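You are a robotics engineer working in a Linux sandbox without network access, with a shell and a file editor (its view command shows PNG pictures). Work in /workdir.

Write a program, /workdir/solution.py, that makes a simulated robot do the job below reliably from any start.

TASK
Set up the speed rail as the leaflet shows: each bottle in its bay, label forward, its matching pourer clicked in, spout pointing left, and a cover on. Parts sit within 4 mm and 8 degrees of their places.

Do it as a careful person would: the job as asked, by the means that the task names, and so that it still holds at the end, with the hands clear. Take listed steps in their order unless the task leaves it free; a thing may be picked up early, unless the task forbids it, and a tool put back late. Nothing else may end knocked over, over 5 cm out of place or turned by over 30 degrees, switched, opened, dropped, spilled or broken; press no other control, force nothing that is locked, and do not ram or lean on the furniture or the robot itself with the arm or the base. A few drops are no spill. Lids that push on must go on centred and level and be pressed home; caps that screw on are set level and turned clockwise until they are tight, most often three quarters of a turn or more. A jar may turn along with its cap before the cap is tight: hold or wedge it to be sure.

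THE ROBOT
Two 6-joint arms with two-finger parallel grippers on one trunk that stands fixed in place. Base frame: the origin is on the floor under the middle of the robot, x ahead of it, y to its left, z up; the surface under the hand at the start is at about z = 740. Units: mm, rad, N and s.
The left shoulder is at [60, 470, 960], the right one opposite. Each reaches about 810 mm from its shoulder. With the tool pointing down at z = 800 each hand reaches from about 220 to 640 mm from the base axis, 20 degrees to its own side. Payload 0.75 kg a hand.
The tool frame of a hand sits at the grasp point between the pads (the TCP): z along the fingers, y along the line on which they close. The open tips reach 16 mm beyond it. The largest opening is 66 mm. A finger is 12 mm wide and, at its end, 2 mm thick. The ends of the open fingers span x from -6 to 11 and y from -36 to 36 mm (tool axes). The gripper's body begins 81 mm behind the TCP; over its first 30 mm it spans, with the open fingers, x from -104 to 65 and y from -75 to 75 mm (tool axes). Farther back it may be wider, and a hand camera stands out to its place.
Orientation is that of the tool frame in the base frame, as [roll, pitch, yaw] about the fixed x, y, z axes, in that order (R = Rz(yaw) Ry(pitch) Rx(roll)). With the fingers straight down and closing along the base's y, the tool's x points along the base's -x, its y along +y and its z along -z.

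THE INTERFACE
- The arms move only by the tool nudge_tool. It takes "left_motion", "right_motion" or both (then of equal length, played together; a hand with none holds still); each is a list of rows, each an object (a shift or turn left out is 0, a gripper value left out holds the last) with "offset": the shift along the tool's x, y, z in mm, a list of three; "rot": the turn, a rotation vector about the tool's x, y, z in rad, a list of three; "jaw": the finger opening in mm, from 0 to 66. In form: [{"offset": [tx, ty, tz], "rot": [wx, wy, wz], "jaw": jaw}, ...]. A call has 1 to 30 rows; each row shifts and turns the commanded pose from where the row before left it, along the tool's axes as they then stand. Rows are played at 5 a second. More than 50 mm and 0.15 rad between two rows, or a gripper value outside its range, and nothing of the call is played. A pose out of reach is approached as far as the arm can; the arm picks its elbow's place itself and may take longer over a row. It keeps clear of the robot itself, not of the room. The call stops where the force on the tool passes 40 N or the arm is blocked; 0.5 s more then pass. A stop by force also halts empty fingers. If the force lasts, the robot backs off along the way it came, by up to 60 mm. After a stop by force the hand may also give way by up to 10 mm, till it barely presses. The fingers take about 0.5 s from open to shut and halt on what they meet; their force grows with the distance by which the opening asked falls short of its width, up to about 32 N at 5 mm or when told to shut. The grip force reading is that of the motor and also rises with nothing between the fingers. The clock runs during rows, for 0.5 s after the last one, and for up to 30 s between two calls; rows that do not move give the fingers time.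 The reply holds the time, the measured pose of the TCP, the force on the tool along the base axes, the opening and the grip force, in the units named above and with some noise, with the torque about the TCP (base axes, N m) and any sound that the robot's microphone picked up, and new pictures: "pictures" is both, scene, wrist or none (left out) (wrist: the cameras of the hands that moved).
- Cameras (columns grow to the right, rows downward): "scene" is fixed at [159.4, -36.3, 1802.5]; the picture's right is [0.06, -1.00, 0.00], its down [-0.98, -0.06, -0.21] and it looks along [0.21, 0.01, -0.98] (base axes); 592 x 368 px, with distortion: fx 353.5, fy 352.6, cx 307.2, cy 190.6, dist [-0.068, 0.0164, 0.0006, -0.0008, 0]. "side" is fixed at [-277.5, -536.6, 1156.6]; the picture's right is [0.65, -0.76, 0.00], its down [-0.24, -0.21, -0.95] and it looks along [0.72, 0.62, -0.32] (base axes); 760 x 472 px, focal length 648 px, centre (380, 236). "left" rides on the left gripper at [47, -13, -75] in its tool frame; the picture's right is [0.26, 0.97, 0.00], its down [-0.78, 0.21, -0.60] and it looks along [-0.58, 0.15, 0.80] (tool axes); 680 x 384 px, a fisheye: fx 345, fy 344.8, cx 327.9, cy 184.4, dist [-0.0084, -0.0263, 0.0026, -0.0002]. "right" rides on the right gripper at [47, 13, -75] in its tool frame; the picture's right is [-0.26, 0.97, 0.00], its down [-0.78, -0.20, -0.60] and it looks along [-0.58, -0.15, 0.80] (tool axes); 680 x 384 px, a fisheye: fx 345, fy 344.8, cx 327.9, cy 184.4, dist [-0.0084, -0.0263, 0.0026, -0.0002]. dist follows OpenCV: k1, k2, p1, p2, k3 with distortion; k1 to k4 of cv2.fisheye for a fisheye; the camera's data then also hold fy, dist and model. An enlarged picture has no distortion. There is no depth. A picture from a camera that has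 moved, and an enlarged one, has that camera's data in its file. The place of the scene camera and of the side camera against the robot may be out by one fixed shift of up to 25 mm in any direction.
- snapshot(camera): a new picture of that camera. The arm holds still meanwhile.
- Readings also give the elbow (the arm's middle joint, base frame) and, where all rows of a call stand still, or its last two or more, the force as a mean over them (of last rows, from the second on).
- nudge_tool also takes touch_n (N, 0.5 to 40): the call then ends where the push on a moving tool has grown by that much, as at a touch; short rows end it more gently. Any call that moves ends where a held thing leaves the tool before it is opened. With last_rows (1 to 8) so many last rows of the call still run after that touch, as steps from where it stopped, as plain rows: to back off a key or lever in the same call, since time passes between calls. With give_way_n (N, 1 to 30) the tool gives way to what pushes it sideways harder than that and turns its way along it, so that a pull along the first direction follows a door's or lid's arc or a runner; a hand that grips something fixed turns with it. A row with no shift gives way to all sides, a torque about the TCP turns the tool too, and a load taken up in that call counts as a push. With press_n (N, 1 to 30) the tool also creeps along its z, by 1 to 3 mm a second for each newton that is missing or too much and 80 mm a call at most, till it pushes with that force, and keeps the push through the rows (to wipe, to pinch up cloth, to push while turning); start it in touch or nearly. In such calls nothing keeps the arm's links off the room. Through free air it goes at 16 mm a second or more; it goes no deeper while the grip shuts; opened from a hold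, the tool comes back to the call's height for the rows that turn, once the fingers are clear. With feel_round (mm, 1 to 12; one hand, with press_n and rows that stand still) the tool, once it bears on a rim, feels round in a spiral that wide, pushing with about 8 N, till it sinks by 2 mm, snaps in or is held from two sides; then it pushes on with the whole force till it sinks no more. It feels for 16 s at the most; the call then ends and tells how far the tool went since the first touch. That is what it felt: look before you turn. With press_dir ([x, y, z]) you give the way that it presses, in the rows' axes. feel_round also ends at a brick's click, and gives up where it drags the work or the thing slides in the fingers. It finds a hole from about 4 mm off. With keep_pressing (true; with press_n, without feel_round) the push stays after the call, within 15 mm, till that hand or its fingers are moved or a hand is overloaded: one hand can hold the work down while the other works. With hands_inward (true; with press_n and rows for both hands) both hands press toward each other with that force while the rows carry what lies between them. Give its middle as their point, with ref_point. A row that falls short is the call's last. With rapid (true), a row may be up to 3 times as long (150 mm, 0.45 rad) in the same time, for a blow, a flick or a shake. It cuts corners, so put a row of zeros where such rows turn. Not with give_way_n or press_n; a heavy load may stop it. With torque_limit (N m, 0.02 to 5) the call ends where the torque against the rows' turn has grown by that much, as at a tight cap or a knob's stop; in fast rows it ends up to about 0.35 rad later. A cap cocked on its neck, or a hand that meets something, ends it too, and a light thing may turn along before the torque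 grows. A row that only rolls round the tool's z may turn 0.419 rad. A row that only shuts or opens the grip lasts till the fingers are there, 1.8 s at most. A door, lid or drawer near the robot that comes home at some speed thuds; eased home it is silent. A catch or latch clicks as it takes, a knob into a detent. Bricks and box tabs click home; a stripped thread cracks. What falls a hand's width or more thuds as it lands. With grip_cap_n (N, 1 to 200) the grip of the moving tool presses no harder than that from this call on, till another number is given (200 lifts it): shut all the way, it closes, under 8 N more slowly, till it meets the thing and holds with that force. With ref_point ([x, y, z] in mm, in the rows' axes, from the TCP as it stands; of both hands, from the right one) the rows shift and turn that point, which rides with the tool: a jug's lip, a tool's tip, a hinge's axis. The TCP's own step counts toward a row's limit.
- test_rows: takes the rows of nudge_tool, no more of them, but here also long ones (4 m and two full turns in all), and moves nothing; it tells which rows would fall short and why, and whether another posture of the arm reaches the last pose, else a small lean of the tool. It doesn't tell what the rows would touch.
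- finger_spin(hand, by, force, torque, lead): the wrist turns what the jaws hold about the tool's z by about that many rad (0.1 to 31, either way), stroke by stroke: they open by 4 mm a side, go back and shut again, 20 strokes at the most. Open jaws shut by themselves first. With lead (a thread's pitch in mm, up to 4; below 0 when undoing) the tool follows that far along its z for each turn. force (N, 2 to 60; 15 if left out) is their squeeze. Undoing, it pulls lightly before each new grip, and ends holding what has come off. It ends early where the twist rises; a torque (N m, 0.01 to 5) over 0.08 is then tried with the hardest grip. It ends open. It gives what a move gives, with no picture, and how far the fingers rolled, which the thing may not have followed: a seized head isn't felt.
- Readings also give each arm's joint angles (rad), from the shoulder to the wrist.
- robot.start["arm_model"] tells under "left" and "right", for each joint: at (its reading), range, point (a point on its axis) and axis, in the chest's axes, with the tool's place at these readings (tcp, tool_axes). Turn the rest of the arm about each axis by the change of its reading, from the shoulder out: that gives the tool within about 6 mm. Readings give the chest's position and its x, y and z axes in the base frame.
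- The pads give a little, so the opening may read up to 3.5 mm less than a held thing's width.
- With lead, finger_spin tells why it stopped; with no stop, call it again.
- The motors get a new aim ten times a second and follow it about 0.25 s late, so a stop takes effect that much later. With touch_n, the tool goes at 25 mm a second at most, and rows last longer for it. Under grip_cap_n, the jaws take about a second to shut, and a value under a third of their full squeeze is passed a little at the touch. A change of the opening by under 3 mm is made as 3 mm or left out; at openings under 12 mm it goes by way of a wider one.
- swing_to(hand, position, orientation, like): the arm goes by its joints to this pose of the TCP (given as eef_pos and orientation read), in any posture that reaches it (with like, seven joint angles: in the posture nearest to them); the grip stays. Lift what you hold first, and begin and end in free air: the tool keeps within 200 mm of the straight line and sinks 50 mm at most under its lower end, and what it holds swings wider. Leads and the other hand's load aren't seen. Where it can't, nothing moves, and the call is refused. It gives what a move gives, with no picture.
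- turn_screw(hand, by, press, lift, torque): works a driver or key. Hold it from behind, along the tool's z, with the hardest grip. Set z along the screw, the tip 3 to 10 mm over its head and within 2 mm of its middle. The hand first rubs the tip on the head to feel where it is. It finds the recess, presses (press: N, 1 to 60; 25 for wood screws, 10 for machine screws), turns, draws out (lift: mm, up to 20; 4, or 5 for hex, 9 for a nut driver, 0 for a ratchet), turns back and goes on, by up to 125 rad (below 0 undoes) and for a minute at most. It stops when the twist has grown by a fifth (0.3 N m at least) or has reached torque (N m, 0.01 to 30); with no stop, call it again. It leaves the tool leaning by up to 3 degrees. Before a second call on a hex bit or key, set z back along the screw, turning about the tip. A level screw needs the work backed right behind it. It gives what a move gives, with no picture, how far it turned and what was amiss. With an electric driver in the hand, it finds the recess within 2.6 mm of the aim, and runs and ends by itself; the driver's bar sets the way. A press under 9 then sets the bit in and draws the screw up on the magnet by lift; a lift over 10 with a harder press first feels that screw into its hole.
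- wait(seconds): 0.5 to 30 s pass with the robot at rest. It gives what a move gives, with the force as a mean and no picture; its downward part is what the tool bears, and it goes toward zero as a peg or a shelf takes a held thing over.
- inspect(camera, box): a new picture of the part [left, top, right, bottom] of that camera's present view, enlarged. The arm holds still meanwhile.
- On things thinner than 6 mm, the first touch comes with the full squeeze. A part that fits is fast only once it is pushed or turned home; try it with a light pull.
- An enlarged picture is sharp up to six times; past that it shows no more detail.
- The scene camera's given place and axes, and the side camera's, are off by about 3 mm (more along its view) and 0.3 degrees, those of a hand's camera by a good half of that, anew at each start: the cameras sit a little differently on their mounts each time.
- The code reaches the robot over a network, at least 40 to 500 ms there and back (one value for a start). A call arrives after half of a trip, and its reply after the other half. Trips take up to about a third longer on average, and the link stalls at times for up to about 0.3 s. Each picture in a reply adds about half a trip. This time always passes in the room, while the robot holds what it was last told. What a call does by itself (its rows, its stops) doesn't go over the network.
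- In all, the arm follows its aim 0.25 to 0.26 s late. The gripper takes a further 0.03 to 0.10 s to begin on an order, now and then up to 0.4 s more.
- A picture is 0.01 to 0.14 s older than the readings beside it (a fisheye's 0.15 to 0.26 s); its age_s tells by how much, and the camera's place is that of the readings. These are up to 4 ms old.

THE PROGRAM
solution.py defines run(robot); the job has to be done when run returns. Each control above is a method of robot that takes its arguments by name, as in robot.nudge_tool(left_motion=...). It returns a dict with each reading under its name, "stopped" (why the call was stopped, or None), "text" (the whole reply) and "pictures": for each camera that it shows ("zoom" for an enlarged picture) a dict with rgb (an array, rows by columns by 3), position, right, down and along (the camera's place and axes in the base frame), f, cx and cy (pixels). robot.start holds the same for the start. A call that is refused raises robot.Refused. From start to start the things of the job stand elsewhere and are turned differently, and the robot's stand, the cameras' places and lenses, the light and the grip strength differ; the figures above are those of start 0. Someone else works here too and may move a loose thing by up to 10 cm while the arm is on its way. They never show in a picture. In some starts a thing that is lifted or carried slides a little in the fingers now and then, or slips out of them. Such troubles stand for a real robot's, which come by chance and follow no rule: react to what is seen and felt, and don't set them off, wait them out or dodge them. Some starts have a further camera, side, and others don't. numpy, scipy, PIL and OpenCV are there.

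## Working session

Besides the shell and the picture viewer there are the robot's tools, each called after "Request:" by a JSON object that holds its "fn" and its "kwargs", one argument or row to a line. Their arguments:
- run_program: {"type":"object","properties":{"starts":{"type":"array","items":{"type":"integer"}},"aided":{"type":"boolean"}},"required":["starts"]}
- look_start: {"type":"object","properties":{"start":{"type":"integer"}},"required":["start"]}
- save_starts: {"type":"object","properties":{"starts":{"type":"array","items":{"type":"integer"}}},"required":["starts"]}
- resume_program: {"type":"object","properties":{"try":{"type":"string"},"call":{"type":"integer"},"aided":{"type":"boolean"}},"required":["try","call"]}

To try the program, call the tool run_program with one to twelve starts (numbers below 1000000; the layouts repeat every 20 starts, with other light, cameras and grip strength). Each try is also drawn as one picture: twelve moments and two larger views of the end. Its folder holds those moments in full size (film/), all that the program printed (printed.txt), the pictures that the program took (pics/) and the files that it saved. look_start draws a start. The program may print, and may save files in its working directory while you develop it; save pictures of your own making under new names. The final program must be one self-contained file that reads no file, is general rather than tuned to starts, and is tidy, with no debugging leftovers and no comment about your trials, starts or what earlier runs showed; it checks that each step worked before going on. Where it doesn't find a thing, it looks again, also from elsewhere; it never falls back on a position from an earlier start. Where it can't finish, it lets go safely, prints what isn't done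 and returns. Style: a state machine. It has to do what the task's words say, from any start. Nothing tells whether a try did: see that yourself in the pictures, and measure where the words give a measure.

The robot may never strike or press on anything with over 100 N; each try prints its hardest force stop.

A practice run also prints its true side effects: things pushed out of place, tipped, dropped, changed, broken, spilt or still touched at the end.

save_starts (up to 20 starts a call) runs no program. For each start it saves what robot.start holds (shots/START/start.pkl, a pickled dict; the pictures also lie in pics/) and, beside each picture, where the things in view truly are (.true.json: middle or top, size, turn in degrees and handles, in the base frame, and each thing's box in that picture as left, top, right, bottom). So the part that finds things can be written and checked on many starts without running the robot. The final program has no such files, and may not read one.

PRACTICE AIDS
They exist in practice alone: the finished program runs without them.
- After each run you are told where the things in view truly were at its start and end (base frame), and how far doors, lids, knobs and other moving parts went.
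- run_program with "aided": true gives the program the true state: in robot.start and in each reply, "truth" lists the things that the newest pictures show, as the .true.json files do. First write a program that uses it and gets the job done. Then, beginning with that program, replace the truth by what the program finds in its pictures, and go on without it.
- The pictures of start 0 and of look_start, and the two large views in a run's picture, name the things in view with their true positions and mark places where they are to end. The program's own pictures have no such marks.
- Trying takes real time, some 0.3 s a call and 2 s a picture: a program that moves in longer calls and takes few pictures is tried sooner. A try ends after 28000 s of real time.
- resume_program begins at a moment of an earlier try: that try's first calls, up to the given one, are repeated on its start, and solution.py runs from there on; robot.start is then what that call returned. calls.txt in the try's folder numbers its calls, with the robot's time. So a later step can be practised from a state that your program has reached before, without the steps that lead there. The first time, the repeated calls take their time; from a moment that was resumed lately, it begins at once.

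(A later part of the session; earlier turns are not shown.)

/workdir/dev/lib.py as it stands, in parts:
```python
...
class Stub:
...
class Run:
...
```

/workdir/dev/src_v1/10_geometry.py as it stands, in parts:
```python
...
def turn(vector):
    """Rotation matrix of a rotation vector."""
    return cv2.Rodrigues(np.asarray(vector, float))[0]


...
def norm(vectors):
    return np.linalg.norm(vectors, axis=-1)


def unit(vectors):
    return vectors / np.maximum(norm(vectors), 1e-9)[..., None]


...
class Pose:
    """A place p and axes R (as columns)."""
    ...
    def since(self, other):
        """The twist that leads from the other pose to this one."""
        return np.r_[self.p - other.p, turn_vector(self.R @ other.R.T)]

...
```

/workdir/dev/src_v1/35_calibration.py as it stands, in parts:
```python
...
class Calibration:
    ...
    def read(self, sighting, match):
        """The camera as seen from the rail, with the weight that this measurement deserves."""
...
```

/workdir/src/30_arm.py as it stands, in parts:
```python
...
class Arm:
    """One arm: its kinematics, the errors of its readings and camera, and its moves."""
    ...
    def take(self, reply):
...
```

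```bash
cd /workdir; for s in 0 1 2 3 4 5; do echo == $s; grep "TROUBLE\|CRASH\|STUCK\|END\|missing \['\|MOVE" runs/021_start$s/out.txt | cut -c1-200; done
```

```text
== 0
[104] MOVE lime bottle right [ 0.   34.   22.46] [ 361.19 -253.    739.94] [462.86  43.22 744.  ] True
[107] MOVE rum bottle left [  80.     12.   -111.57] [412.78 365.61 740.08] [462.22 128.22 744.  ] True
[111] MOVE rum bottle left [  80.     12.   -112.71] [411.96 364.65 740.38] [462.22 128.22 744.  ] True
[160] MOVE berry bottle left [-90.  12.   0.] [285.64 405.44 739.96] [298.16   1.99 740.  ] False
[164] MOVE berry bottle left [-90.  12.   0.] [284.02 403.13 740.29] [298.16   1.99 740.  ] False
[205] MOVE berry bottle right [ 140.     12.   -161.86] [298.73   1.82 740.19] [ 464.13 -126.77  744.  ] True
[246] MOVE syrup bottle left [-70.    34.    -2.42] [515.07 364.29 739.84] [463.49 -41.77 744.  ] True
[249] MOVE syrup bottle left [-70.    34.    -0.68] [513.92 362.48 740.39] [463.49 -41.77 744.  ] True
[297] MOVE lime bottle right [ 0.   34.   18.79] [ 361.58 -253.05  739.96] [462.86  43.22 744.  ] True
[342] MOVE gin bottle right [20. 12.  0.] [ 610.86 -231.69  739.88] [298.16   1.99 740.  ] False
[345] MOVE gin bottle right [20. 12.  0.] [ 609.8  -231.83  740.07] [298.16   1.99 740.  ] False
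[387] MOVE gin bottle left [-20.   12.  -66.8] [299.67   2.   740.48] [461.58 213.22 744.  ] True
[434] MOVE berry pourer right [90.    0.   20.41] [222.76  74.92 772.11] [ 464.8  -128.41  904.3 ] True
[484] MOVE rum pourer left [-150.     12.     50.37] [223.61  22.89 772.1 ] [463.11 126.51 904.3 ] True
[531] MOVE gin pourer left [140.    12.   -29.57] [222.14 127.11 772.07] [460.35 211.9  904.3 ] True
[583] MOVE syrup pourer left [140.  12.  70.] [221.4  178.96 771.99] [222.21  24.13 772.  ] False
[625] MOVE syrup pourer right [130.    12.   -69.42] [223.18  23.26 771.96] [464.28 -42.57 904.3 ] True
[672] MOVE lime pourer left [-170.    0.  160.] [220.51 231.31 772.09] [220.51 231.31 772.09] False
[713] missing ['berry cover']
[713] MOVE lime pourer left [-180.     12.    126.85] [219.88 230.66 772.11] [462.9   43.71 904.3 ] True
[767] MOVE gin cover left [10.   12.    0.43] [320.03  93.19 739.99] [460.73 213.77 907.5 ] True
[813] MOVE berry cover right [-40.    12.    10.43] [ 274.92 -251.29  740.  ] [ 465.31 -126.92  907.5 ] True
[860] MOVE rum cover left [-20.    24.     0.43] [367.25   9.55 739.98] [461.37 125.78 907.5 ] True
[908] MOVE syrup cover right [120.    24.   -39.57] [ 254.01 -118.69  740.02] [463.9  -40.77 907.5 ] True
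[960] missing ['lime cover']
[960] TROUBLE choose there is no way to go on with the covers 3.24 times; it has an f, cx and cy of its own 
[971] missing ['lime cover']
[971] TROUBLE choose there is no way to go on with the covers 3.24 times; it has an f, cx and cy of its own 
[981] MOVE lime cover left [-140.     24.     60.43] [233.58 -60.75 739.98] [462.8   40.42 907.5 ] True
[1033] END wall 1136.89 rail [462.86  43.22 783.  ] 0.43
== 1
[103] MOVE lime bottle right [ 160.     24.   -135.52] [ 481.93 -356.46  739.98] [554.61 -61.89 744.  ] True
[106] MOVE lime bottle right [ 140.     24.   -102.72] [ 480.82 -356.23  739.96] [554.61 -61.89 744.  ] True
[121] TROUBLE insert something is in the way time_s: 168.7 | left_eef_pos: [170.8, 705.1, 1122.6] | left_orientation: [3.129, 0.019, -2.072] | left_contact_force: [-0.1, 0.1, 0.7] | left_ft_torque: [-
[122] TROUBLE carry stopped in row 4 (right hand): the force on the tool passed its limit at 40 N (the readings are from after the stop); the commanded pose is now the measured one time_s: 170.1 | lef
[137] MOVE lime bottle right [60.   34.    2.79] [557.52 -61.5  740.02] [554.61 -61.89 744.  ] True
[147] TROUBLE examine the lime bottle is not where it was 2.00 times; it has an f, cx and cy of its own 
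[161] MOVE lime bottle right [60.   34.    2.79] [557.52 -61.5  740.02] [554.61 -61.89 744.  ] True
[171] TROUBLE examine the lime bottle is not where it was 1.99 times; it has an f, cx and cy of its own 
[185] MOVE lime bottle right [60.   34.    2.79] [557.52 -61.5  740.02] [554.61 -61.89 744.  ] True
[192] MOVE lime bottle right [70.   34.   -8.44] [554.76 -56.72 740.22] [554.61 -61.89 744.  ] True
[196] TROUBLE pick the lime bottle is not where it was 1.53 times; it has an f, cx and cy of its own 
[210] MOVE lime bottle right [70.   34.   -8.44] [554.76 -56.72 740.22] [554.61 -61.89 744.  ] True
[215] TROUBLE pick the lime bottle is not where it was 1.54 times; it has an f, cx and cy of its own 
[229] MOVE lime bottle right [70.   34.   -8.44] [554.76 -56.72 740.22] [554.61 -61.89 744.  ] True
[234] TROUBLE pick the lime bottle is not where it was 1.54 times; it has an f, cx and cy of its own 
[248] MOVE lime bottle right [70.   34.   -8.44] [554.76 -56.72 740.22] [554.61 -61.89 744.  ] True
[253] TROUBLE pick the lime bottle is not where it was 1.54 times; it has an f, cx and cy of its own 
[253] END wall 264.65 rail [554.61 -61.89 783.  ] -0.05
== 2
[101] MOVE rum bottle left [ 0. 12.  0.] [584.58 258.67 739.93] [388.42 147.67 740.  ] False
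[105] MOVE rum bottle left [ 0. 12.  0.] [584.64 259.73 740.03] [388.42 147.67 740.  ] False
[151] MOVE rum bottle left [-170.     24.    174.31] [389.49 148.01 740.29] [513.01  71.99 744.  ] True
[203] MOVE gin bottle right [90. 12.  0.] [ 435.84 -256.15  739.96] [287.27 -61.78 740.  ] False
[207] MOVE gin bottle right [90. 12.  0.] [ 435.93 -253.12  740.06] [287.27 -61.78 740.  ] False
[248] MOVE gin bottle left [-30.    12.   -64.11] [286.95 -60.24 739.94] [513.48 156.99 744.  ] True
[293] MOVE lime bottle right [ 160.     24.   -118.66] [ 405.8  -348.98  739.98] [512.55 -13.01 744.  ] True
[300] MOVE lime bottle right [-180.     24.   -148.99] [ 406.42 -345.82  740.47] [512.55 -13.01 744.  ] True
[315] TROUBLE insert stopped in row 1 (right hand): the force on the tool passed its limit at 40 N (the readings are from after the stop); the commanded pose is now the measured one time_s: 423.0 | le
[316] TROUBLE carry stopped in row 3 (right hand): the force on the tool passed its limit at 40 N (the readings are from after the stop); the commanded pose is now the measured one time_s: 424.4 | lef
[330] missing ['lime bottle']
[330] MOVE syrup bottle left [-90.  12.   0.] [538.48 368.68 739.96] [287.27 -61.78 740.  ] False
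[334] MOVE syrup bottle left [-90.  12.   0.] [538.1  368.69 740.28] [287.27 -61.78 740.  ] False
[377] missing ['lime bottle']
[377] MOVE syrup bottle right [-10.    12.    51.61] [289.43 -64.16 740.34] [512.08 -98.01 744.  ] True
[422] missing ['lime bottle']
[422] MOVE berry bottle left [-90.  12.   0.] [359.1  332.33 740.09] [287.27 -61.78 740.  ] False
[425] MOVE berry bottle left [-90.  12.   0.] [360.03 332.11 740.17] [287.27 -61.78 740.  ] False
[471] missing ['lime bottle']
[471] MOVE berry bottle right [120.    12.   -48.11] [287.73 -62.11 740.51] [ 511.61 -183.01  744.  ] True
[517] missing ['lime bottle']
[517] TROUBLE choose there is no way to go on with the bottles 3.06 times; it has an f, cx and cy of its own 
[527] missing ['lime bottle']
[527] TROUBLE choose there is no way to go on with the bottles 3.06 times; it has an f, cx and cy of its own 
[537] missing ['lime bottle']
[537] TROUBLE choose there is no way to go on with the bottles 3.06 times; it has an f, cx and cy of its own 
[547] missing ['lime bottle']
[547] TROUBLE choose there is no way to go on with the bottles 3.06 times; it has an f, cx and cy of its own 
[557] missing ['lime bottle']
[557] TROUBLE choose there is no way to go on with the bottles 3.06 times; it has an f, cx and cy of its own 
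[567] missing ['lime bottle']
[567] TROUBLE choose there is no way to go on with the bottles 3.06 times; it has an f, cx and cy of its own 
[567] END wall 560.12 rail [512.55 -13.01 783.  ] -0.31
== 3
[109] MOVE lime bottle right [20. 12.  0.] [ 443.54 -152.79  739.9 ] [246.4    2.67 740.  ] False
[113] MOVE lime bottle right [60. 12.  0.] [ 441.31 -153.    739.53] [296.4    2.39 740.  ] False
[156] MOVE rum bottle left [100.    12.   152.07] [376.05 394.04 739.99] [462.58 216.48 744.  ] True
[162] MOVE lime bottle left [  30.     12.   -152.21] [295.1    7.01 740.44] [462.11 131.48 744.  ] True
[206] MOVE rum bottle left [ 90.    12.   178.91] [377.36 394.73 740.7 ] [462.58 216.48 744.  ] True
[253] MOVE berry bottle left [-10.    24.   -38.88] [362.1  492.62 739.96] [461.17 -38.52 744.  ] True
[256] MOVE berry bottle left [-20.   24.  -33.8] [364.91 494.24 740.32] [461.17 -38.52 744.  ] True
[302] MOVE syrup bottle left [-20.    12.   -48.79] [488.92 415.76 739.99] [461.64  46.48 744.  ] True
[305] MOVE syrup bottle left [-10.    12.   -56.02] [491.41 416.19 740.6 ] [461.64  46.48 744.  ] True
[351] MOVE gin bottle right [30. 12.  0.] [ 589.58 -191.54  739.87] [296.4    2.39 740.  ] False
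[354] MOVE gin bottle right [30. 12.  0.] [ 585.25 -193.64  739.53] [296.4    2.39 740.  ] False
[364] TROUBLE carry stopped in row 4 (right hand): the force on the tool passed its limit at 44 N (the readings are from after the stop); the commanded pose is now the measured one time_s: 637.9 | lef
[401] MOVE gin bottle right [30. 12.  0.] [ 585.28 -195.13  738.8 ] [246.4    2.67 740.  ] False
[445] MOVE gin bottle left [ 10.   12.  -98.1] [249.65   5.16 740.73] [463.04 301.48 744.  ] True
[493] MOVE rum pourer left [-60.     0.    42.78] [236.28 126.99 772.06] [464.45 215.99 904.3 ] True
[539] MOVE lime pourer left [ 90.    12.   -70.47] [241.7  335.19 772.05] [463.07 129.67 904.3 ] True
[590] MOVE syrup pourer left [-90.    12.    -0.31] [240.33 283.09 772.04] [460.56  45.4  904.3 ] True
[638] MOVE berry pourer right [80.   24.   19.69] [237.67 179.06 772.06] [462.44 -38.52 904.3 ] True
[685] MOVE gin pourer left [ 70.    12.   -30.35] [238.94 231.22 772.05] [463.84 301.07 904.3 ] True
[731] MOVE rum cover left [-50.    24.    -0.32] [366.7  -98.15 739.97] [464.83 216.17 907.5 ] True
[781] MOVE gin cover left [50.   12.   -0.32] [329.71 184.08 739.97] [464.4  302.17 907.5 ] True
[829] MOVE syrup cover right [110.    34.   -50.32] [ 365.48 -185.94  739.97] [460.27  46.48 907.5 ] True
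[888] MOVE berry cover right [140.    24.   -60.32] [ 237.26 -203.44  739.98] [462.66 -39.58 907.5 ] True
[942] MOVE lime cover left [-130.     24.      9.68] [ 228.44 -127.49  739.99] [462.57 133.03 907.5 ] True
[997] END wall 1194.89 rail [462.11 131.48 783.  ] -0.32
== 4
[102] MOVE syrup bottle left [-40.  12.  10.] [626.95 437.27 739.78] [379.     6.34 740.  ] False
[105] MOVE syrup bottle left [-40.  12.  20.] [628.45 436.01 739.81] [379.     6.34 740.  ] False
[147] MOVE syrup bottle left [-110.     44.     82.15] [379.6    6.26 740.37] [563.99   0.89 744.  ] True
[192] MOVE lime bottle right [70. 12. 10.] [ 447.84 -246.12  739.68] [379.     6.34 740.  ] False
[195] MOVE lime bottle right [80. 12.  0.] [ 447.17 -247.43  739.69] [379.     6.34 740.  ] False
[238] MOVE lime bottle left [-130.     24.    114.04] [382.81   5.12 740.51] [564.2   85.89 744.  ] True
[287] MOVE gin bottle right [30. 24.  0.] [ 613.04 -230.38  740.12] [379.     6.34 740.  ] False
[290] MOVE gin bottle right [20. 12.  0.] [ 612.67 -232.73  739.6 ] [379.     6.34 740.  ] False
[335] MOVE gin bottle left [-60.    12.    55.45] [382.79   6.22 740.65] [564.62 255.89 744.  ] True
[380] MOVE rum bottle left [130.    12.   172.35] [465.44 431.99 739.74] [564.41 170.89 744.  ] True
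[383] MOVE rum bottle left [130.    12.   170.13] [466.46 430.87 740.09] [564.41 170.89 744.  ] True
[426] MOVE berry bottle left [-70.  12.   0.] [368.97 421.41 739.93] [338.85 -53.56 740.  ] False
[429] MOVE berry bottle left [-70.  12.   0.] [371.39 420.16 740.14] [338.85 -53.56 740.  ] False
[471] MOVE berry bottle right [ 140.     24.   -104.25] [341.35 -52.91 740.54] [563.78 -84.11 744.  ] True
[517] MOVE rum pourer left [-80.    12.    45.55] [363.58  90.   772.08] [566.14 169.6  904.3 ] True
[569] MOVE berry pourer right [60.   34.   15.46] [358.84 142.02 772.07] [564.13 -85.47 904.3 ] True
[620] missing ['lime pourer']
[620] MOVE gin pourer left [ 50.    12.   -35.14] [354.24 193.9  772.06] [565.68 257.19 904.3 ] True
[664] missing ['lime pourer', 'syrup pourer']
[664] TROUBLE choose there is no way to go on with the pourers 3.47 times; it has an f, cx and cy of its own 
[677] MOVE syrup pourer left [90.  0.  0.] [348.87 240.1  772.04] [361.82  84.44 772.  ] False
[719] MOVE lime pourer left [ 50.    24.   -80.28] [344.31 292.33 772.06] [565.97  85.75 904.3 ] True
[769] MOVE syrup pourer left [-10.    44.   -10.34] [360.61  85.44 772.25] [566.51   0.2  904.3 ] True
[817] MOVE gin cover left [-40.    12.    -0.14] [440.54  43.27 740.01] [564.36 256.92 907.5 ] True
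[820] TROUBLE pick the gin cover is not where it was 2.58 times; it has an f, cx and cy of its own 
[834] MOVE rum cover left [-20.    24.    -0.14] [312.07   1.6  739.97] [566.26 169.58 907.5 ] True
[881] MOVE gin cover left [30.   24.   -0.14] [474.23 100.41 739.99] [564.36 256.92 907.5 ] True
[925] MOVE lime cover left [-40.    34.    19.86] [399.94 -56.09 739.99] [566.08  86.09 907.5 ] True
[976] MOVE syrup cover right [ 0.   44.   29.86] [ 403.52 -119.52  740.  ] [564.98   1.85 907.5 ] True
[1027] MOVE berry cover right [ 80.    34.   -20.14] [ 492.4  -174.42  740.01] [564.09 -88.49 907.5 ] True
[1074] END wall 1173.71 rail [564.2   85.89 783.  ] -0.14
== 5
[104] MOVE rum bottle left [-130.     24.    126.34] [482.65 318.52 740.06] [516.86  76.29 744.  ] True
[108] MOVE rum bottle left [-140.     24.    139.91] [481.19 316.31 740.85] [516.86  76.29 744.  ] True
[151] MOVE gin bottle right [50. 12.  0.] [ 604.48 -288.47  739.92] [331.89  51.1  740.  ] False
[155] MOVE gin bottle right [20. 12.  0.] [ 603.01 -288.59  740.09] [331.94   1.1  740.  ] False
[196] MOVE gin bottle left [  30.    12.  -122.8] [332.78   1.42 740.17] [516.77 161.29 744.  ] True
[243] MOVE lime bottle right [-70.    24.   113.52] [ 488.95 -306.31  739.76] [516.95  -8.71 744.  ] True
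[246] MOVE lime bottle right [-70.    24.   114.61] [ 488.52 -307.31  740.06] [516.95  -8.71 744.  ] True
[293] MOVE berry bottle left [-90.  12.   0.] [282.37 346.34 739.83] [331.94   1.1  740.  ] False
[297] MOVE berry bottle left [-90.  12.   0.] [281.03 343.58 740.53] [331.94   1.1  740.  ] False
[339] MOVE berry bottle right [150.    12.   166.21] [331.79   0.22 740.11] [ 517.13 -178.71  744.  ] True
[385] MOVE syrup bottle left [-30.  24.   0.] [643.52 268.62 739.94] [331.94   1.1  740.  ] False
[388] MOVE syrup bottle left [-30.  24.   0.] [641.97 267.57 740.68] [331.94   1.1  740.  ] False
[434] MOVE syrup bottle right [30.   12.   31.29] [334.36   0.42 739.5 ] [517.04 -93.71 744.  ] True
[476] MOVE syrup pourer right [80.   24.    4.98] [404.99  62.81 772.07] [518.7 -93.7 904.3] True
[520] MOVE berry pourer right [80.   12.   25.02] [394.39 -40.84 772.08] [ 517.26 -179.34  904.3 ] True
[565] MOVE gin pourer left [-40.    12.   -27.57] [399.72  11.08 772.06] [517.92 161.23 904.3 ] True
[612] MOVE lime pourer left [ 10.    34.   -68.86] [410.24 114.84 772.06] [516.08  -8.34 904.3 ] True
[658] MOVE rum pourer left [-60.    24.    55.26] [388.95 -92.69 772.07] [516.31  74.8  904.3 ] True
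[705] MOVE gin cover left [-40.    12.     0.06] [272.22  22.76 739.98] [517.65 161.72 907.5 ] True
[750] MOVE berry cover right [80.   12.    0.06] [ 407.86 -346.66  739.96] [ 518.18 -178.2   907.5 ] True
[799] MOVE rum cover left [-70.    24.    10.06] [284.67 -58.87 739.98] [516.02  75.29 907.5 ] True
[848] MOVE lime cover right [-30.    34.    60.06] [ 312.87 -171.77  739.98] [515.92  -8.6  907.5 ] True
[898] MOVE syrup cover right [ 90.    24.   -19.94] [ 402.15 -250.02  739.96] [517.72 -93.14 907.5 ] True
[947] END wall 991.86 rail [516.95  -8.71 783.  ] 0.06
```

```bash
cd /workdir; cat dev/fr.py; cat > dev/t3.py <<'EOF'
exec(open('/workdir/dev/lib.py').read())
def show(run,a,b):
    R=Run(run)
    for i in range(a-1,b):
        n,tag,k,o=R.log[i]
        if n!='nudge_tool': print(i+1,n); continue
        h='left' if 'left_motion' in k else 'right'
        rows=k[h+'_motion']
        print(i+1,h,len(rows),np.sum([r.get('offset',[0,0,0]) for r in rows],0),np.array(o[h+'_eef_pos']),'F',np.array(o[h+'_contact_force']),'q',np.delete(o[h+'_joint angles'],2),o['stopped'])
if __name__=='__main__': show(sys.argv[1],int(sys.argv[2]),int(sys.argv[3]))
EOF
python dev/t3.py 021_start1 108 124; python dev/t3.py 021_start2 305 318; python dev/t3.py 021_start3 360 368
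```

```text
exec(open('/workdir/dev/lib.py').read())
def data(run):
    R=Run(run); arms={n:Arm(Stub(R.start),n) for n in('left','right')}; aim={}; out=[]; prev={}
    for i,(name,tag,k,o) in enumerate(R.log):
        if name=='swing_to':
            aim[k['hand']]=Pose(k['position'],Rotation.from_euler('xyz',k['orientation']).as_matrix()); arms[k['hand']].take(o)
        if name=='nudge_tool':
            for n,a in arms.items():
                if n+'_motion' in k and n in aim:
                    q0=a.q_read.copy(); qs=[a.solve(aim[n])]
                    for r in k[n+'_motion']:
                        aim[n]=aim[n]@Pose(r.get('offset',(0,0,0)),turn(r.get('rot',(0,0,0)))); qs.append(a.solve(aim[n]))
                    a.take(o); 
                    if o['stopped']: aim[n]=a.reading; continue
                    out.append((i+1,n,a.q_read.copy(),qs[-1]-a.q_read,a.q_read-q0,qs[-1]-qs[max(0,len(qs)-4)],len(qs)-1,a.opening,a.jacobian(a.q_read,backed(a.reading,HAND).p)[2],a.force.copy()))
    return out
if __name__=='__main__':
  for run in sys.argv[1:]:
    D=data(run)
    for n in('left','right'):
        d=[x for x in D if x[1]==n and x[7]>33]; r=np.array([x[3] for x in d]); mv=np.array([x[4] for x in d]); last=np.array([x[5] for x in d]); J=np.array([x[8] for x in d])
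        for j in range(6):
            up_=(mv[:,j]>.004)&(last[:,j]>.002); dn=(mv[:,j]<-.004)&(last[:,j]<-.002)
            print(run,n,j,'up',up_.sum(),(r[up_,j].mean()*1e3).round(1),(r[up_,j].std()*1e3).round(1),'down',dn.sum(),(r[dn,j].mean()*1e3).round(1),(r[dn,j].std()*1e3).round(1))
108 inspect
109 right 2 [-0.83  1.87 13.87] [ 501.9 -365.5  935.9] F [6.5 1.1 1.8] q [ 0.09  0.56  1.23  0.32  1.63 -2.33] None
110 right 2 [-4.62 -1.01  4.17] [ 497.9 -361.7  926.7] F [14.   0.7 -1.1] q [ 0.1   0.55  1.27  0.33  1.59 -2.34] None
111 right 2 [-0.21  0.71 11.22] [ 494.2 -359.6  916.1] F [13.6  0.8 -1.8] q [ 0.1   0.55  1.32  0.33  1.55 -2.35] None
112 right 2 [-0.02  0.36 13.  ] [ 489.9 -355.4  905.1] F [13.2  1.5 -1.9] q [ 0.11  0.55  1.35  0.33  1.51 -2.35] None
113 right 2 [ 1.03  0.61 15.14] [ 485.6 -351.1  895. ] F [ 8.1  0.  -0.1] q [ 0.12  0.55  1.39  0.33  1.48 -2.35] None
114 right 1 [4.03 0.66 3.26] [ 486.6 -351.4  894. ] F [ 2.4 -0.2  2. ] q [ 0.12  0.55  1.4   0.34  1.47 -2.35] None
115 right 3 [0 0 0] [ 486.8 -351.8  893.8] F [-1.8  0.8  0.1] q [ 0.12  0.55  1.4   0.34  1.47 -2.36] None
116 right 8 [-34.01  -7.4  -72.18] [ 486.  -349.3  956.5] F [ 3.4  0.3 -8.4] q [ 0.12  0.49  1.28  0.35  1.64 -2.3 ] None
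117 right 30 [-227.97 -106.43  123.55] [557.9 -59.6 964.8] F [-14.8 -12.8  -8.1] q [0.68 0.82 0.67 0.02 1.21 0.04] None
118 right 2 [-2.06  1.78  2.72] [559.7 -55.8 963.3] F [-16.4 -13.2  -7.6] q [0.69 0.85 0.61 0.   1.24 0.08] None
119 right 1 [0 0 0] [560.  -55.5 963.3] F [-15.6 -13.5  -7.4] q [0.69 0.86 0.6  0.   1.24 0.08] None
120 inspect
121 right 1 [-2.88  0.49 -9.44] [559.  -55.1 941.1] F [28.9 24.4 -3.9] q [0.69 0.86 0.67 0.   1.19 0.08] None
122 right 30 [ 255.51  -32.85 -115.15] [554.6 -62.9 918.2] F [-5.3 -4.6 -3.9] q [0.68 0.85 0.74 0.04 1.16 0.03] stopped in row 4 (right hand): the force on the tool passed its limit at 40 N (the readings are from after the stop); the commanded pose is now the measured one
123 right 3 [0 0 0] [555.5 -62.  922.1] F [-9.5 -6.6 -2.5] q [0.68 0.85 0.73 0.03 1.16 0.03] None
124 right 7 [-14.04   0.61 -85.95] [540.9 -74.3 995.4] F [14.4 12.7  1.7] q [0.68 0.71 0.78 0.03 1.23 0.02] None
305 right 2 [-0.04  1.06 11.98] [ 418.1 -343.3  925.2] F [12.   2.9 -1.2] q [ 0.28  0.41  1.51  0.11  1.62 -2.83] None
306 right 2 [ 0.05  0.02 11.76] [ 414.5 -344.4  914.4] F [10.9  2.  -0.9] q [ 0.28  0.41  1.55  0.11  1.57 -2.83] None
307 right 2 [-0.58 -0.62 12.18] [ 409.1 -343.3  903.8] F [11.7  2.3 -1.7] q [ 0.29  0.41  1.59  0.12  1.54 -2.83] None
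308 right 2 [ 0.41  0.65 14.01] [ 404.5 -343.7  893.7] F [7.8 2.1 0.2] q [ 0.29  0.41  1.63  0.12  1.5  -2.83] None
309 right 3 [0 0 0] [ 404.4 -343.5  893.6] F [ 1.9 -0.1  0.5] q [ 0.29  0.41  1.63  0.12  1.5  -2.83] None
310 right 8 [-25.71  -1.55 -66.63] [ 404.  -342.1  955.4] F [ 2.6  0.6 -9.9] q [ 0.29  0.34  1.52  0.13  1.68 -2.81] None
311 right 30 [ -93.19 -169.69    2.47] [ 499.9 -117.5 1004.3] F [-5.1 -2.6 -2.2] q [ 0.56  0.53  1.05  0.33  1.27 -0.79] None
312 right 13 [-68.33  49.29  76.28] [516.7  -7.1 962.5] F [-14.6 -15.4  -7.2] q [ 0.83  0.91  0.51 -0.12  1.31  0.35] None
313 right 1 [0 0 0] [516.7  -7.  962.7] F [-14.6 -15.2  -6.8] q [ 0.83  0.91  0.51 -0.12  1.31  0.35] None
314 inspect
315 right 1 [ -2.4    0.97 -15.52] [511.6  -8.6 941.1] F [ 4.4  5.5 -0.3] q [ 0.83  0.91  0.57 -0.13  1.28  0.36] stopped in row 1 (right hand): the force on the tool passed its limit at 40 N (the readings are from after the stop); the commanded pose is now the measured one
316 right 30 [ 132.28    0.76 -158.62] [511.2  -9.6 929.9] F [-2.  -4.5 -3.4] q [ 0.83  0.9   0.61 -0.11  1.26  0.33] stopped in row 3 (right hand): the force on the tool passed its limit at 40 N (the readings are from after the stop); the commanded pose is now the measured one
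317 right 3 [0 0 0] [510.4 -10.3 921.9] F [ 6.3  6.8 -1.9] q [ 0.83  0.9   0.64 -0.11  1.24  0.34] None
318 right 7 [ -6.41   1.05 -76.18] [490.2 -21.2 995.2] F [14.4 15.   2.2] q [ 0.84  0.74  0.7  -0.12  1.3   0.35] None
360 right 2 [-0.36 -1.95 14.33] [ 591.8 -182.4  905.6] F [0.4 0.1 3.6] q [0.45 0.79 0.89 0.14 1.21 0.  ] None
361 right 1 [ 2.1  -2.14  2.85] [ 591.7 -184.1  901.8] F [-0.3 -0.2  3.2] q [0.45 0.79 0.89 0.13 1.21 0.  ] None
362 right 3 [0 0 0] [ 591.  -182.6  899.9] F [5.9 3.3 5.7] q [0.46 0.8  0.89 0.13 1.21 0.01] None
363 right 8 [-24.68  12.82 -78.35] [ 591.  -181.5  975.1] F [-18.4  -9.1  -7.7] q [0.45 0.77 0.69 0.14 1.41 0.01] None
364 right 23 [178.5  302.88  14.99] [ 574.1 -175.3  947. ] F [-13.8  -6.6  -7.5] q [0.48 0.76 0.8  0.13 1.37 0.04] stopped in row 4 (right hand): the force on the tool passed its limit at 44 N (the readings are from after the stop); the commanded pose is now the measured one
365 right 3 [-22.69 -11.29 -29.15] [ 594.6 -183.   981.6] F [-18.5  -8.2  -8.1] q [0.45 0.77 0.67 0.13 1.41 0.01] None
366 right 1 [0 0 0] [ 594.8 -182.9  981.7] F [-17.9  -8.6  -8.4] q [0.45 0.77 0.67 0.13 1.41 0.01] None
367 inspect
368 right 1 [11.49  1.39 14.53] [ 590.1 -184.3  952.2] F [15.6  7.4 -1.9] q [0.45 0.78 0.74 0.14 1.37 0.01] None
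```

```bash
cd /workdir; cat > dev/t4.py <<'EOF'
exec(open('/workdir/dev/lib.py').read())
def gapsof(run):
    R=Run(run); arms={n:Arm(Stub(R.start),n) for n in('left','right')}; aim={}; out=[]
    for i,(name,tag,k,o) in enumerate(R.log):
        if name=='swing_to':
            aim[k['hand']]=Pose(k['position'],Rotation.from_euler('xyz',k['orientation']).as_matrix()); arms[k['hand']].take(o)
        if name=='nudge_tool':
            for n,a in arms.items():
                if n+'_motion' in k and n in aim:
                    for r in k[n+'_motion']:
                        aim[n]=aim[n]@Pose(r.get('offset',(0,0,0)),turn(r.get('rot',(0,0,0))))
                    a.take(o)
                    d=aim[n].since(a.reading)
                    out.append((i+1,n,d[:3],norm(d[:3]),norm(d[3:]),a.q_read[2],a.force.copy(),o['stopped'],o['text']))
                    if o['stopped']: aim[n]=a.reading
    return out
if __name__=='__main__':
  for run,a,b in (('021_start1',115,124),('021_start2',309,318),('021_start3',361,372)):
    for x in gapsof(run):
        if a<=x[0]<=b: print(x[:7], [l for l in x[8].split('\n') if not l.startswith(('left_','right_','time_s','chest'))][:3])
  for s in range(6):
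    D=gapsof(f'021_start{s}'); D.sort(key=lambda x:-x[3]); print(s,[(x[0],round(x[3],1),round(x[5],2)) for x in D[:10]])
EOF
python dev/t4.py | cut -c1-420 | sed 's/np.float64//g'
```

```text
(115, 'right', array([2.43, 0.33, 6.38]), (6.831117921647449), (0.014566713671365444), (1.3945135517008782), array([-1.8,  0.8,  0.1])) ["right joints allow a turn about the tool's z of: [5.411, -0.698]"]
(116, 'right', array([ 3.17,  1.31, 23.61]), (23.862945136666788), (0.055060643035031484), (1.2782048941491897), array([ 3.4,  0.3, -8.4])) ["right joints allow a turn about the tool's z of: [5.236, -0.698]"]
(117, 'right', array([ 2.85,  2.59, 17.02]), (17.447970361447645), (0.036537849656662715), (0.6700534979620426), array([-14.8, -12.8,  -8.1])) ["right joints allow a turn about the tool's z of: [2.967, -2.967]"]
(118, 'right', array([ 2.42,  2.11, 17.13]), (17.43278352786307), (0.040728077555148665), (0.6077224618401592), array([-16.4, -13.2,  -7.6])) ["right joints allow a turn about the tool's z of: [2.967, -3.142]"]
(119, 'right', array([ 2.12,  1.81, 17.13]), (17.359861465455758), (0.040728077555148665), (0.6022296886453237), array([-15.6, -13.5,  -7.4])) ["right joints allow a turn about the tool's z of: [2.967, -3.142]"]
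(121, 'right', array([ 1.55,  0.48, 49.05]), (49.07816651932844), (0.08100588674217851), (0.6665303576677281), array([28.9, 24.4, -3.9])) ["right joints allow a turn about the tool's z of: [2.967, -3.142]"]
(122, 'right', array([ -65.3 , -283.46,   50.56]), (295.2498034417602), (1.7071640354249429), (0.7438671186807173), array([-5.3, -4.6, -3.9])) ["right joints allow a turn about the tool's z of: [2.967, -2.967]", 'stops so far: 1, the hardest at 40 N', 'stopped in row 4 (right hand): the force on the tool passed its limit at 40 N (the readings are from after the stop); the commanded pose 
(123, 'right', array([-0.9, -0.9, -3.9]), (4.102438299353176), (0.00921954299300996), (0.7335522278445337), array([-9.5, -6.6, -2.5])) ["right joints allow a turn about the tool's z of: [2.967, -2.967]", 'stops so far: 1, the hardest at 40 N']
(124, 'right', array([-1.49, -3.94,  6.81]), (8.003597613116723), (0.007397369813772946), (0.7746458663980652), array([14.4, 12.7,  1.7])) ["right joints allow a turn about the tool's z of: [2.967, -2.967]", 'stops so far: 1, the hardest at 40 N']
(309, 'right', array([-0.28,  1.09,  7.79]), (7.870320306115231), (0.023352763984278487), (1.6284437287675582), array([ 1.9, -0.1,  0.5])) ["right joints allow a turn about the tool's z of: [5.76, -0.175]"]
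(310, 'right', array([ 0.95,  0.94, 17.36]), (17.413859544603646), (0.04616111303254718), (1.5217087389145403), array([ 2.6,  0.6, -9.9])) ["right joints allow a turn about the tool's z of: [5.76, -0.175]"]
(311, 'right', array([-0.06,  0.42, 11.57]), (11.582577549078634), (0.029936736590208145), (1.051071203119434), array([-5.1, -2.6, -2.2])) ["right joints allow a turn about the tool's z of: [3.84, -2.269]"]
(312, 'right', array([-0.91,  1.1 , 17.33]), (17.39087006838741), (0.03637983475675287), (0.5128993827359861), array([-14.6, -15.4,  -7.2])) ["right joints allow a turn about the tool's z of: [2.618, -3.316]"]
(313, 'right', array([-0.91,  1.  , 17.13]), (17.18544055740355), (0.03637983475675287), (0.5107980361895923), array([-14.6, -15.2,  -6.8])) ["right joints allow a turn about the tool's z of: [2.618, -3.316]"]
(315, 'right', array([-0.35,  0.74, 53.69]), (53.693971155898296), (0.09490165453339867), (0.5744441803772239), array([ 4.4,  5.5, -0.3])) ["right joints allow a turn about the tool's z of: [2.618, -3.316]", 'stops so far: 1, the hardest at 40 N', 'stopped in row 1 (right hand): the force on the tool passed its limit at 40 N (the readings are from after the stop); the commanded pose is n
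(316, 'right', array([ -53.79, -234.93,   90.51]), (257.44414173325015), (1.7581239945322957), (0.6119885914625384), array([-2. , -4.5, -3.4])) ["right joints allow a turn about the tool's z of: [2.618, -3.316]", 'stops so far: 2, the hardest at 40 N', 'stopped in row 3 (right hand): the force on the tool passed its limit at 40 N (the readings are from after the stop); the commanded pose
(317, 'right', array([0.8, 0.7, 8. ]), (8.070315978944073), (0.007071067523129993), (0.6373322114718215), array([ 6.3,  6.8, -1.9])) ["right joints allow a turn about the tool's z of: [2.618, -3.316]", 'stops so far: 2, the hardest at 40 N']
(318, 'right', array([ 0.28, -0.6 ,  7.12]), (7.149155459678369), (0.003278248866103736), (0.7051037664636781), array([14.4, 15. ,  2.2])) ["right joints allow a turn about the tool's z of: [2.618, -3.316]", 'stops so far: 2, the hardest at 40 N']
(361, 'right', array([0.25, 1.16, 5.43]), (5.5624094534833715), (0.011220103980857678), (0.8904323672381826), array([-0.3, -0.2,  3.2])) ["right joints allow a turn about the tool's z of: [2.967, -2.967]"]
(362, 'right', array([ 0.95, -0.34,  7.33]), (7.403341372348098), (0.012360463285266762), (0.8905324369453116), array([5.9, 3.3, 5.7])) ["right joints allow a turn about the tool's z of: [2.967, -2.967]"]
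(363, 'right', array([ 1.49,  0.35, 15.02]), (15.094099029973947), (0.031174942511004805), (0.6876467059490206), array([-18.4,  -9.1,  -7.7])) ["right joints allow a turn about the tool's z of: [2.967, -2.967]"]
(364, 'right', array([-278.87,  190.55,   22.02]), (338.46971114565576), (0.02228788283264802), (0.8012434069046239), array([-13.8,  -6.6,  -7.5])) ["right joints allow a turn about the tool's z of: [2.967, -2.967]", 'stops so far: 1, the hardest at 44 N', 'stopped in row 4 (right hand): the force on the tool passed its limit at 44 N (the readings are from after the stop); the commanded 
(365, 'right', array([ 0.3 ,  0.15, -2.76]), (2.7836844855287266), (0.00423936180269789), (0.6684693091163643), array([-18.5,  -8.2,  -8.1])) ["right joints allow a turn about the tool's z of: [2.967, -2.967]", 'stops so far: 1, the hardest at 44 N']
(366, 'right', array([ 0.1 ,  0.05, -2.86]), (2.8652742816468804), (0.00423936180269789), (0.6672989703058232), array([-17.9,  -8.6,  -8.4])) ["right joints allow a turn about the tool's z of: [2.967, -2.967]", 'stops so far: 1, the hardest at 44 N']
(368, 'right', array([-2.98,  1.58,  9.77]), (10.333286643460358), (0.012646684820868608), (0.7405847350192938), array([15.6,  7.4, -1.9])) ["right joints allow a turn about the tool's z of: [2.967, -2.967]", 'stops so far: 1, the hardest at 44 N']
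(369, 'right', array([-2.34,  0.47, 18.12]), (18.272523909649895), (0.031200197492571413), (0.7105391686239764), array([17. ,  9.3, -2.6])) ["right joints allow a turn about the tool's z of: [2.967, -2.967]", 'stops so far: 1, the hardest at 44 N']
(370, 'right', array([-2.45, -1.24, -9.11]), (9.515720757850268), (0.013483739660722015), (0.7202634187678982), array([-1.5, -0.8, -0.9])) ["right joints allow a turn about the tool's z of: [2.967, -2.967]", 'stops so far: 1, the hardest at 44 N']
(371, 'right', array([-1.9 , -2.06, -7.96]), (8.437100051586095), (0.008414199871723335), (0.7397553549781374), array([3.6, 2. , 1.1])) ["right joints allow a turn about the tool's z of: [2.967, -2.967]", 'stops so far: 1, the hardest at 44 N']
(372, 'right', array([-1.05, -3.05,  3.28]), (4.598125316182708), (0.0044407192668997), (0.7851716794788726), array([13.5,  7.1, -1.1])) ["right joints allow a turn about the tool's z of: [2.967, -2.967]", 'stops so far: 1, the hardest at 44 N']
0 [(316, (46.1), (0.78)), (269, (44.2), (0.9)), (308, (39.5), (0.72)), (268, (39.2), (0.92)), (309, (39.0), (0.72)), (270, (38.5), (0.9)), (315, (37.0), (0.79)), (307, (35.8), (0.52)), (267, (34.6), (0.91)), (264, (34.2), np.float
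1 [(122, (295.2), (0.74)), (121, (49.1), (0.67)), (48, (26.7), (1.18)), (47, (26.7), (1.18)), (116, (23.9), (1.28)), (72, (22.4), (0.62)), (73, (22.3), (0.62)), (38, (21.3), (1.38)), (39, (21.0), (1.39)), (75, (20.6), (1
2 [(316, (257.4), (0.61)), (315, (53.7), (0.57)), (117, (34.2), (0.94)), (258, (31.5), (0.78)), (344, (31.1), (0.87)), (345, (30.9), (0.87)), (347, (29.7), (0.91)), (436, (29.3), (0.87)), (437, (29.2), (0.87)), (188, (28.3), np.fl
3 [(364, (338.5), (0.8)), (272, (39.4), (0.59)), (273, (38.4), (0.63)), (666, (37.8), (0.94)), (274, (35.3), (0.65)), (275, (35.3), (0.68)), (276, (31.2), (0.67)), (321, (31.0), (0.85)), (121, (30.9), (1.41)), (743, (30.9), np.flo
4 [(161, (50.3), (0.85)), (162, (43.0), (0.87)), (487, (41.8), (0.76)), (486, (40.5), (0.76)), (488, (39.1), (0.8)), (582, (38.9), (0.88)), (114, (36.9), (0.87)), (789, (36.8), (0.74)), (997, (36.4), (0.62)), (749, (36.2), np.floa
5 [(400, (40.1), (0.93)), (264, (39.8), (0.64)), (262, (37.5), (0.58)), (263, (37.5), (0.61)), (164, (36.6), (0.92)), (261, (35.9), (0.57)), (265, (35.9), (0.64)), (443, (34.8), (1.1)), (486, (34.5), (0.96)), (669, (33.7), np.floa
```

```bash
cd /workdir; cat > dev/t5.py <<'EOF'
exec(open('/workdir/dev/lib.py').read())
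rows=[]
for s in range(6):
    R=Run(f'021_start{s}')
    for i,(name,tag,k,o) in enumerate(R.log):
        if name=='nudge_tool':
            h='left' if 'left_motion' in k else 'right'
            q=np.delete(o[h+'_joint angles'],2); F=np.array(o[h+'_contact_force']); p=np.array(o[h+'_eef_pos']); sh=np.array([60,470*(1 if h=='left' else -1),960])
            r=unit((p-sh)*[1,1,0]); w=o[h+'_gripper_width']
            rows.append((s,h=='left',q[2],F@r,norm(F),25.2<w<28,i+1))
rows=np.array(rows,float)
for load in (0,1):
    print('load',load)
    for a in np.arange(0.4,1.5,0.1):
        m=(rows[:,5]==load)&(rows[:,2]>=a)&(rows[:,2]<a+.1)
        if m.sum(): 
            x=rows[m]; h=300*np.sin((x[:,2]-.196)/2); k=x[:,3].argmax()
            print(f'{a:.1f} n={m.sum():4d} Fr max {x[:,3].max():5.1f} min {x[:,3].min():5.1f} |F| {x[:,4].max():5.1f}  Fr*h max {(x[:,3]*h).max()/1000:.2f} min {(x[:,3]*h).min()/1000:.2f}',x[k,[0,1,6]])
for s in range(6):
  for hnd in (0,1):
    o=[]
    for load in (0,1):
        x=rows[(rows[:,0]==s)&(rows[:,1]==hnd)&(rows[:,5]==load)&(rows[:,2]<1.2)]
        if len(x): h=300*np.sin((x[:,2]-.196)/2); o.append(np.sort(x[:,3]*h/1000)[-3:])
    print(s,hnd,o)
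EOF
python dev/t5.py
```

```text
load 0
0.4 n=  16 Fr max  -8.6 min -18.7 |F|  19.4  Fr*h max -0.31 min -0.78 [ 4.  1. 45.]
0.5 n=  22 Fr max  15.3 min -21.6 |F|  21.8  Fr*h max 0.78 min -1.14 [  3.   0. 650.]
0.6 n=  51 Fr max  26.6 min -21.0 |F|  26.9  Fr*h max 1.86 min -1.40 [  4.   0. 996.]
0.7 n= 111 Fr max  23.9 min -18.8 |F|  24.0  Fr*h max 1.97 min -1.64 [   4.    0. 1000.]
0.8 n= 286 Fr max  22.4 min -18.0 |F|  25.4  Fr*h max 2.15 min -1.80 [  3.   0. 660.]
0.9 n= 248 Fr max  20.4 min -16.2 |F|  22.1  Fr*h max 2.28 min -1.85 [   4.    0. 1046.]
1.0 n= 260 Fr max  19.7 min -15.3 |F|  22.5  Fr*h max 2.42 min -1.92 [   4.    0. 1011.]
1.1 n= 195 Fr max  18.9 min -14.0 |F|  20.0  Fr*h max 2.48 min -1.89 [   4.    0. 1012.]
1.2 n= 126 Fr max  15.7 min -12.9 |F|  24.9  Fr*h max 2.33 min -1.93 [  5.   1. 834.]
1.3 n= 126 Fr max  14.9 min -12.2 |F|  19.8  Fr*h max 2.51 min -1.98 [  5.   0. 279.]
1.4 n= 134 Fr max  14.3 min -11.1 |F|  14.5  Fr*h max 2.51 min -1.94 [  4.   0. 503.]
load 1
0.5 n=  15 Fr max  29.2 min -21.2 |F|  29.4  Fr*h max 1.70 min -1.07 [  3.   1. 272.]
0.6 n=  24 Fr max  37.8 min -21.1 |F|  38.0  Fr*h max 2.65 min -1.50 [  1.   0. 121.]
0.7 n=  71 Fr max  27.2 min -20.1 |F|  27.3  Fr*h max 2.42 min -1.64 [  4.   0. 488.]
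0.8 n= 107 Fr max  25.6 min -20.2 |F|  25.9  Fr*h max 2.53 min -1.92 [  4.   0. 302.]
0.9 n= 123 Fr max  22.4 min -16.6 |F|  22.9  Fr*h max 2.38 min -1.86 [  0.   1. 268.]
1.0 n=  61 Fr max  17.6 min -15.2 |F|  17.6  Fr*h max 2.08 min -1.79 [  4.   1. 120.]
1.1 n=  55 Fr max  15.7 min -13.2 |F|  16.0  Fr*h max 2.12 min -1.82 [  4.   1. 350.]
1.2 n=  62 Fr max  10.2 min -13.7 |F|  15.3  Fr*h max 1.54 min -2.04 [  0.   1. 177.]
1.3 n=  46 Fr max   8.6 min -12.3 |F|  13.6  Fr*h max 1.36 min -1.95 [  0.   0. 366.]
1.4 n=  37 Fr max  12.9 min -11.5 |F|  14.2  Fr*h max 2.30 min -1.98 [  0.   1. 407.]
0 0 [array([1.99, 2.  , 2.01]), array([1.23, 2.06, 2.07])]
0 1 [array([2.21, 2.21, 2.25]), array([1.91, 2.09, 2.38])]
1 0 [array([1.97, 2.07, 2.13]), array([-1.25, -0.57,  2.65])]
1 1 [array([-0.19,  2.17,  2.39])]
2 0 [array([0.41, 0.61, 1.57]), array([0.2 , 0.26, 0.4 ])]
2 1 [array([1.92, 1.96, 2.06]), array([2.1 , 2.14, 2.21])]
3 0 [array([2.3 , 2.3 , 2.31]), array([1.39, 1.48, 2.07])]
3 1 [array([1.94, 2.05, 2.11]), array([2.12, 2.21, 2.27])]
4 0 [array([2.28, 2.42, 2.48]), array([2.44, 2.45, 2.51])]
4 1 [array([2.26, 2.29, 2.4 ]), array([2.23, 2.34, 2.53])]
5 0 [array([2.08, 2.1 , 2.11]), array([2.02, 2.04, 2.2 ])]
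5 1 [array([2.17, 2.21, 2.26]), array([1.68, 2.18, 2.31])]
```

```bash
cd /workdir; cat > dev/t6.py <<'EOF'
exec(open('/workdir/dev/lib.py').read())
for run in [f'021_start{s}' for s in range(6)]:
    R=Run(run); last={}
    for i,(name,tag,k,o) in enumerate(R.log):
        T=o.get('truth') or []
        if name=='inspect' and k['camera']=='scene':
            for t in T:
                if t['name']!='dust cover':
                    c=np.array(t['centre'])
                    if t['name'] in last and norm(c-last[t['name']])>3 and not any(w in t['name'] for w in('bottle','pourer')): print(run,i+1,t['name'],last[t['name']],c)
                    last[t['name']]=c
R=Run('021_start4')
print([ (t['name'],t['centre']) for t in R.start['truth'] if 'cover' in t['name']])
for n in range(806,836):
    o=R.log[n-1][3]; T=o.get('truth') or []
    print(n,R.log[n-1][0],R.log[n-1][2].get('camera'),o.get('left_eef_pos'),[t['centre'][:2] for t in T if 'cover' in t['name']])
print(set(t['name'] for t in R.start['truth']))
EOF
python dev/t6.py | cut -c1-250
```

```text
[('dust cover', [436.0, 47.0, 771.0]), ('dust cover', [397.0, -52.0, 771.0]), ('dust cover', [309.0, 5.0, 771.0]), ('dust cover', [490.0, -171.0, 771.0]), ('dust cover', [400.0, -116.0, 771.0])]
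806 nudge_tool None [207.3, 624.0, 1109.6] [[436.0, 47.0], [397.0, -52.0], [309.0, 5.0], [490.0, -171.0], [400.0, -116.0]]
807 nudge_tool None [168.3, 697.1, 1118.9] [[436.0, 47.0], [397.0, -52.0], [309.0, 5.0], [490.0, -171.0], [400.0, -116.0]]
808 inspect scene None [[436.0, 47.0], [397.0, -52.0], [309.0, 5.0], [490.0, -171.0], [400.0, -116.0]]
809 inspect scene None [[436.0, 47.0], [397.0, -52.0], [309.0, 5.0], [490.0, -171.0], [400.0, -116.0]]
810 inspect scene None [[436.0, 47.0], [397.0, -52.0], [309.0, 5.0], [490.0, -171.0], [400.0, -116.0]]
811 inspect scene None [[436.0, 47.0], [397.0, -52.0], [309.0, 5.0], [490.0, -171.0], [400.0, -116.0]]
812 inspect scene None [[436.0, 47.0], [397.0, -52.0], [309.0, 5.0], [490.0, -171.0], [400.0, -116.0]]
813 inspect scene None [[436.0, 47.0], [397.0, -52.0], [309.0, 5.0], [490.0, -171.0], [400.0, -116.0]]
814 inspect scene None [[436.0, 47.0], [397.0, -52.0], [309.0, 5.0], [490.0, -171.0], [400.0, -116.0]]
815 inspect scene None [[436.0, 47.0], [397.0, -52.0], [309.0, 5.0], [490.0, -171.0], [400.0, -116.0]]
816 inspect scene None [[436.0, 47.0], [397.0, -52.0], [309.0, 5.0], [490.0, -171.0], [400.0, -116.0]]
817 inspect scene None [[436.0, 47.0], [397.0, -52.0], [309.0, 5.0], [490.0, -171.0], [400.0, -116.0]]
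818 nudge_tool None [427.1, 61.8, 840.8] [[471.0, 104.0], [397.0, -52.0], [309.0, 5.0], [490.0, -171.0], [400.0, -116.0]]
819 nudge_tool None [430.4, 55.3, 838.6] [[471.0, 104.0], [397.0, -52.0], [309.0, 5.0], [490.0, -171.0], [400.0, -116.0]]
820 inspect left None [[471.0, 104.0], [397.0, -52.0], [309.0, 5.0], [490.0, -171.0], [400.0, -116.0]]
821 nudge_tool None [430.5, 55.1, 838.7] [[471.0, 104.0], [397.0, -52.0], [309.0, 5.0], [490.0, -171.0], [400.0, -116.0]]
822 nudge_tool None [419.8, 62.9, 898.4] [[471.0, 104.0], [397.0, -52.0], [309.0, 5.0], [490.0, -171.0], [400.0, -116.0]]
823 nudge_tool None [169.0, 691.7, 1116.3] [[471.0, 104.0], [397.0, -52.0], [309.0, 5.0], [490.0, -171.0], [400.0, -116.0]]
824 nudge_tool None [169.2, 697.8, 1118.6] [[471.0, 104.0], [397.0, -52.0], [309.0, 5.0], [490.0, -171.0], [400.0, -116.0]]
825 inspect scene None [[471.0, 104.0], [397.0, -52.0], [309.0, 5.0], [490.0, -171.0], [400.0, -116.0]]
826 inspect scene None [[471.0, 104.0], [397.0, -52.0], [309.0, 5.0], [490.0, -171.0], [400.0, -116.0]]
827 inspect scene None [[471.0, 104.0], [397.0, -52.0], [309.0, 5.0], [490.0, -171.0], [400.0, -116.0]]
828 inspect scene None [[471.0, 104.0], [397.0, -52.0], [309.0, 5.0], [490.0, -171.0], [400.0, -116.0]]
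829 inspect scene None [[471.0, 104.0], [397.0, -52.0], [309.0, 5.0], [490.0, -171.0], [400.0, -116.0]]
830 inspect scene None [[471.0, 104.0], [397.0, -52.0], [309.0, 5.0], [490.0, -171.0], [400.0, -116.0]]
831 inspect scene None [[471.0, 104.0], [397.0, -52.0], [309.0, 5.0], [490.0, -171.0], [400.0, -116.0]]
832 inspect scene None [[471.0, 104.0], [397.0, -52.0], [309.0, 5.0], [490.0, -171.0], [400.0, -116.0]]
833 inspect scene None [[471.0, 104.0], [397.0, -52.0], [309.0, 5.0], [490.0, -171.0], [400.0, -116.0]]
834 inspect scene None [[471.0, 104.0], [397.0, -52.0], [309.0, 5.0], [490.0, -171.0], [400.0, -116.0]]
835 nudge_tool None [290.7, 29.1, 841.1] [[471.0, 104.0], [397.0, -52.0], [309.0, 5.0], [490.0, -171.0], [400.0, -116.0]]
{'pourer block', 'dust cover', 'lime batch bottle', 'blue pourer', 'berry batch bottle', 'syrup batch bottle', 'yellow pourer', 'purple pourer', 'green pourer', 'red pourer', 'rum batch bottle', 'gin batch bottle'}
```

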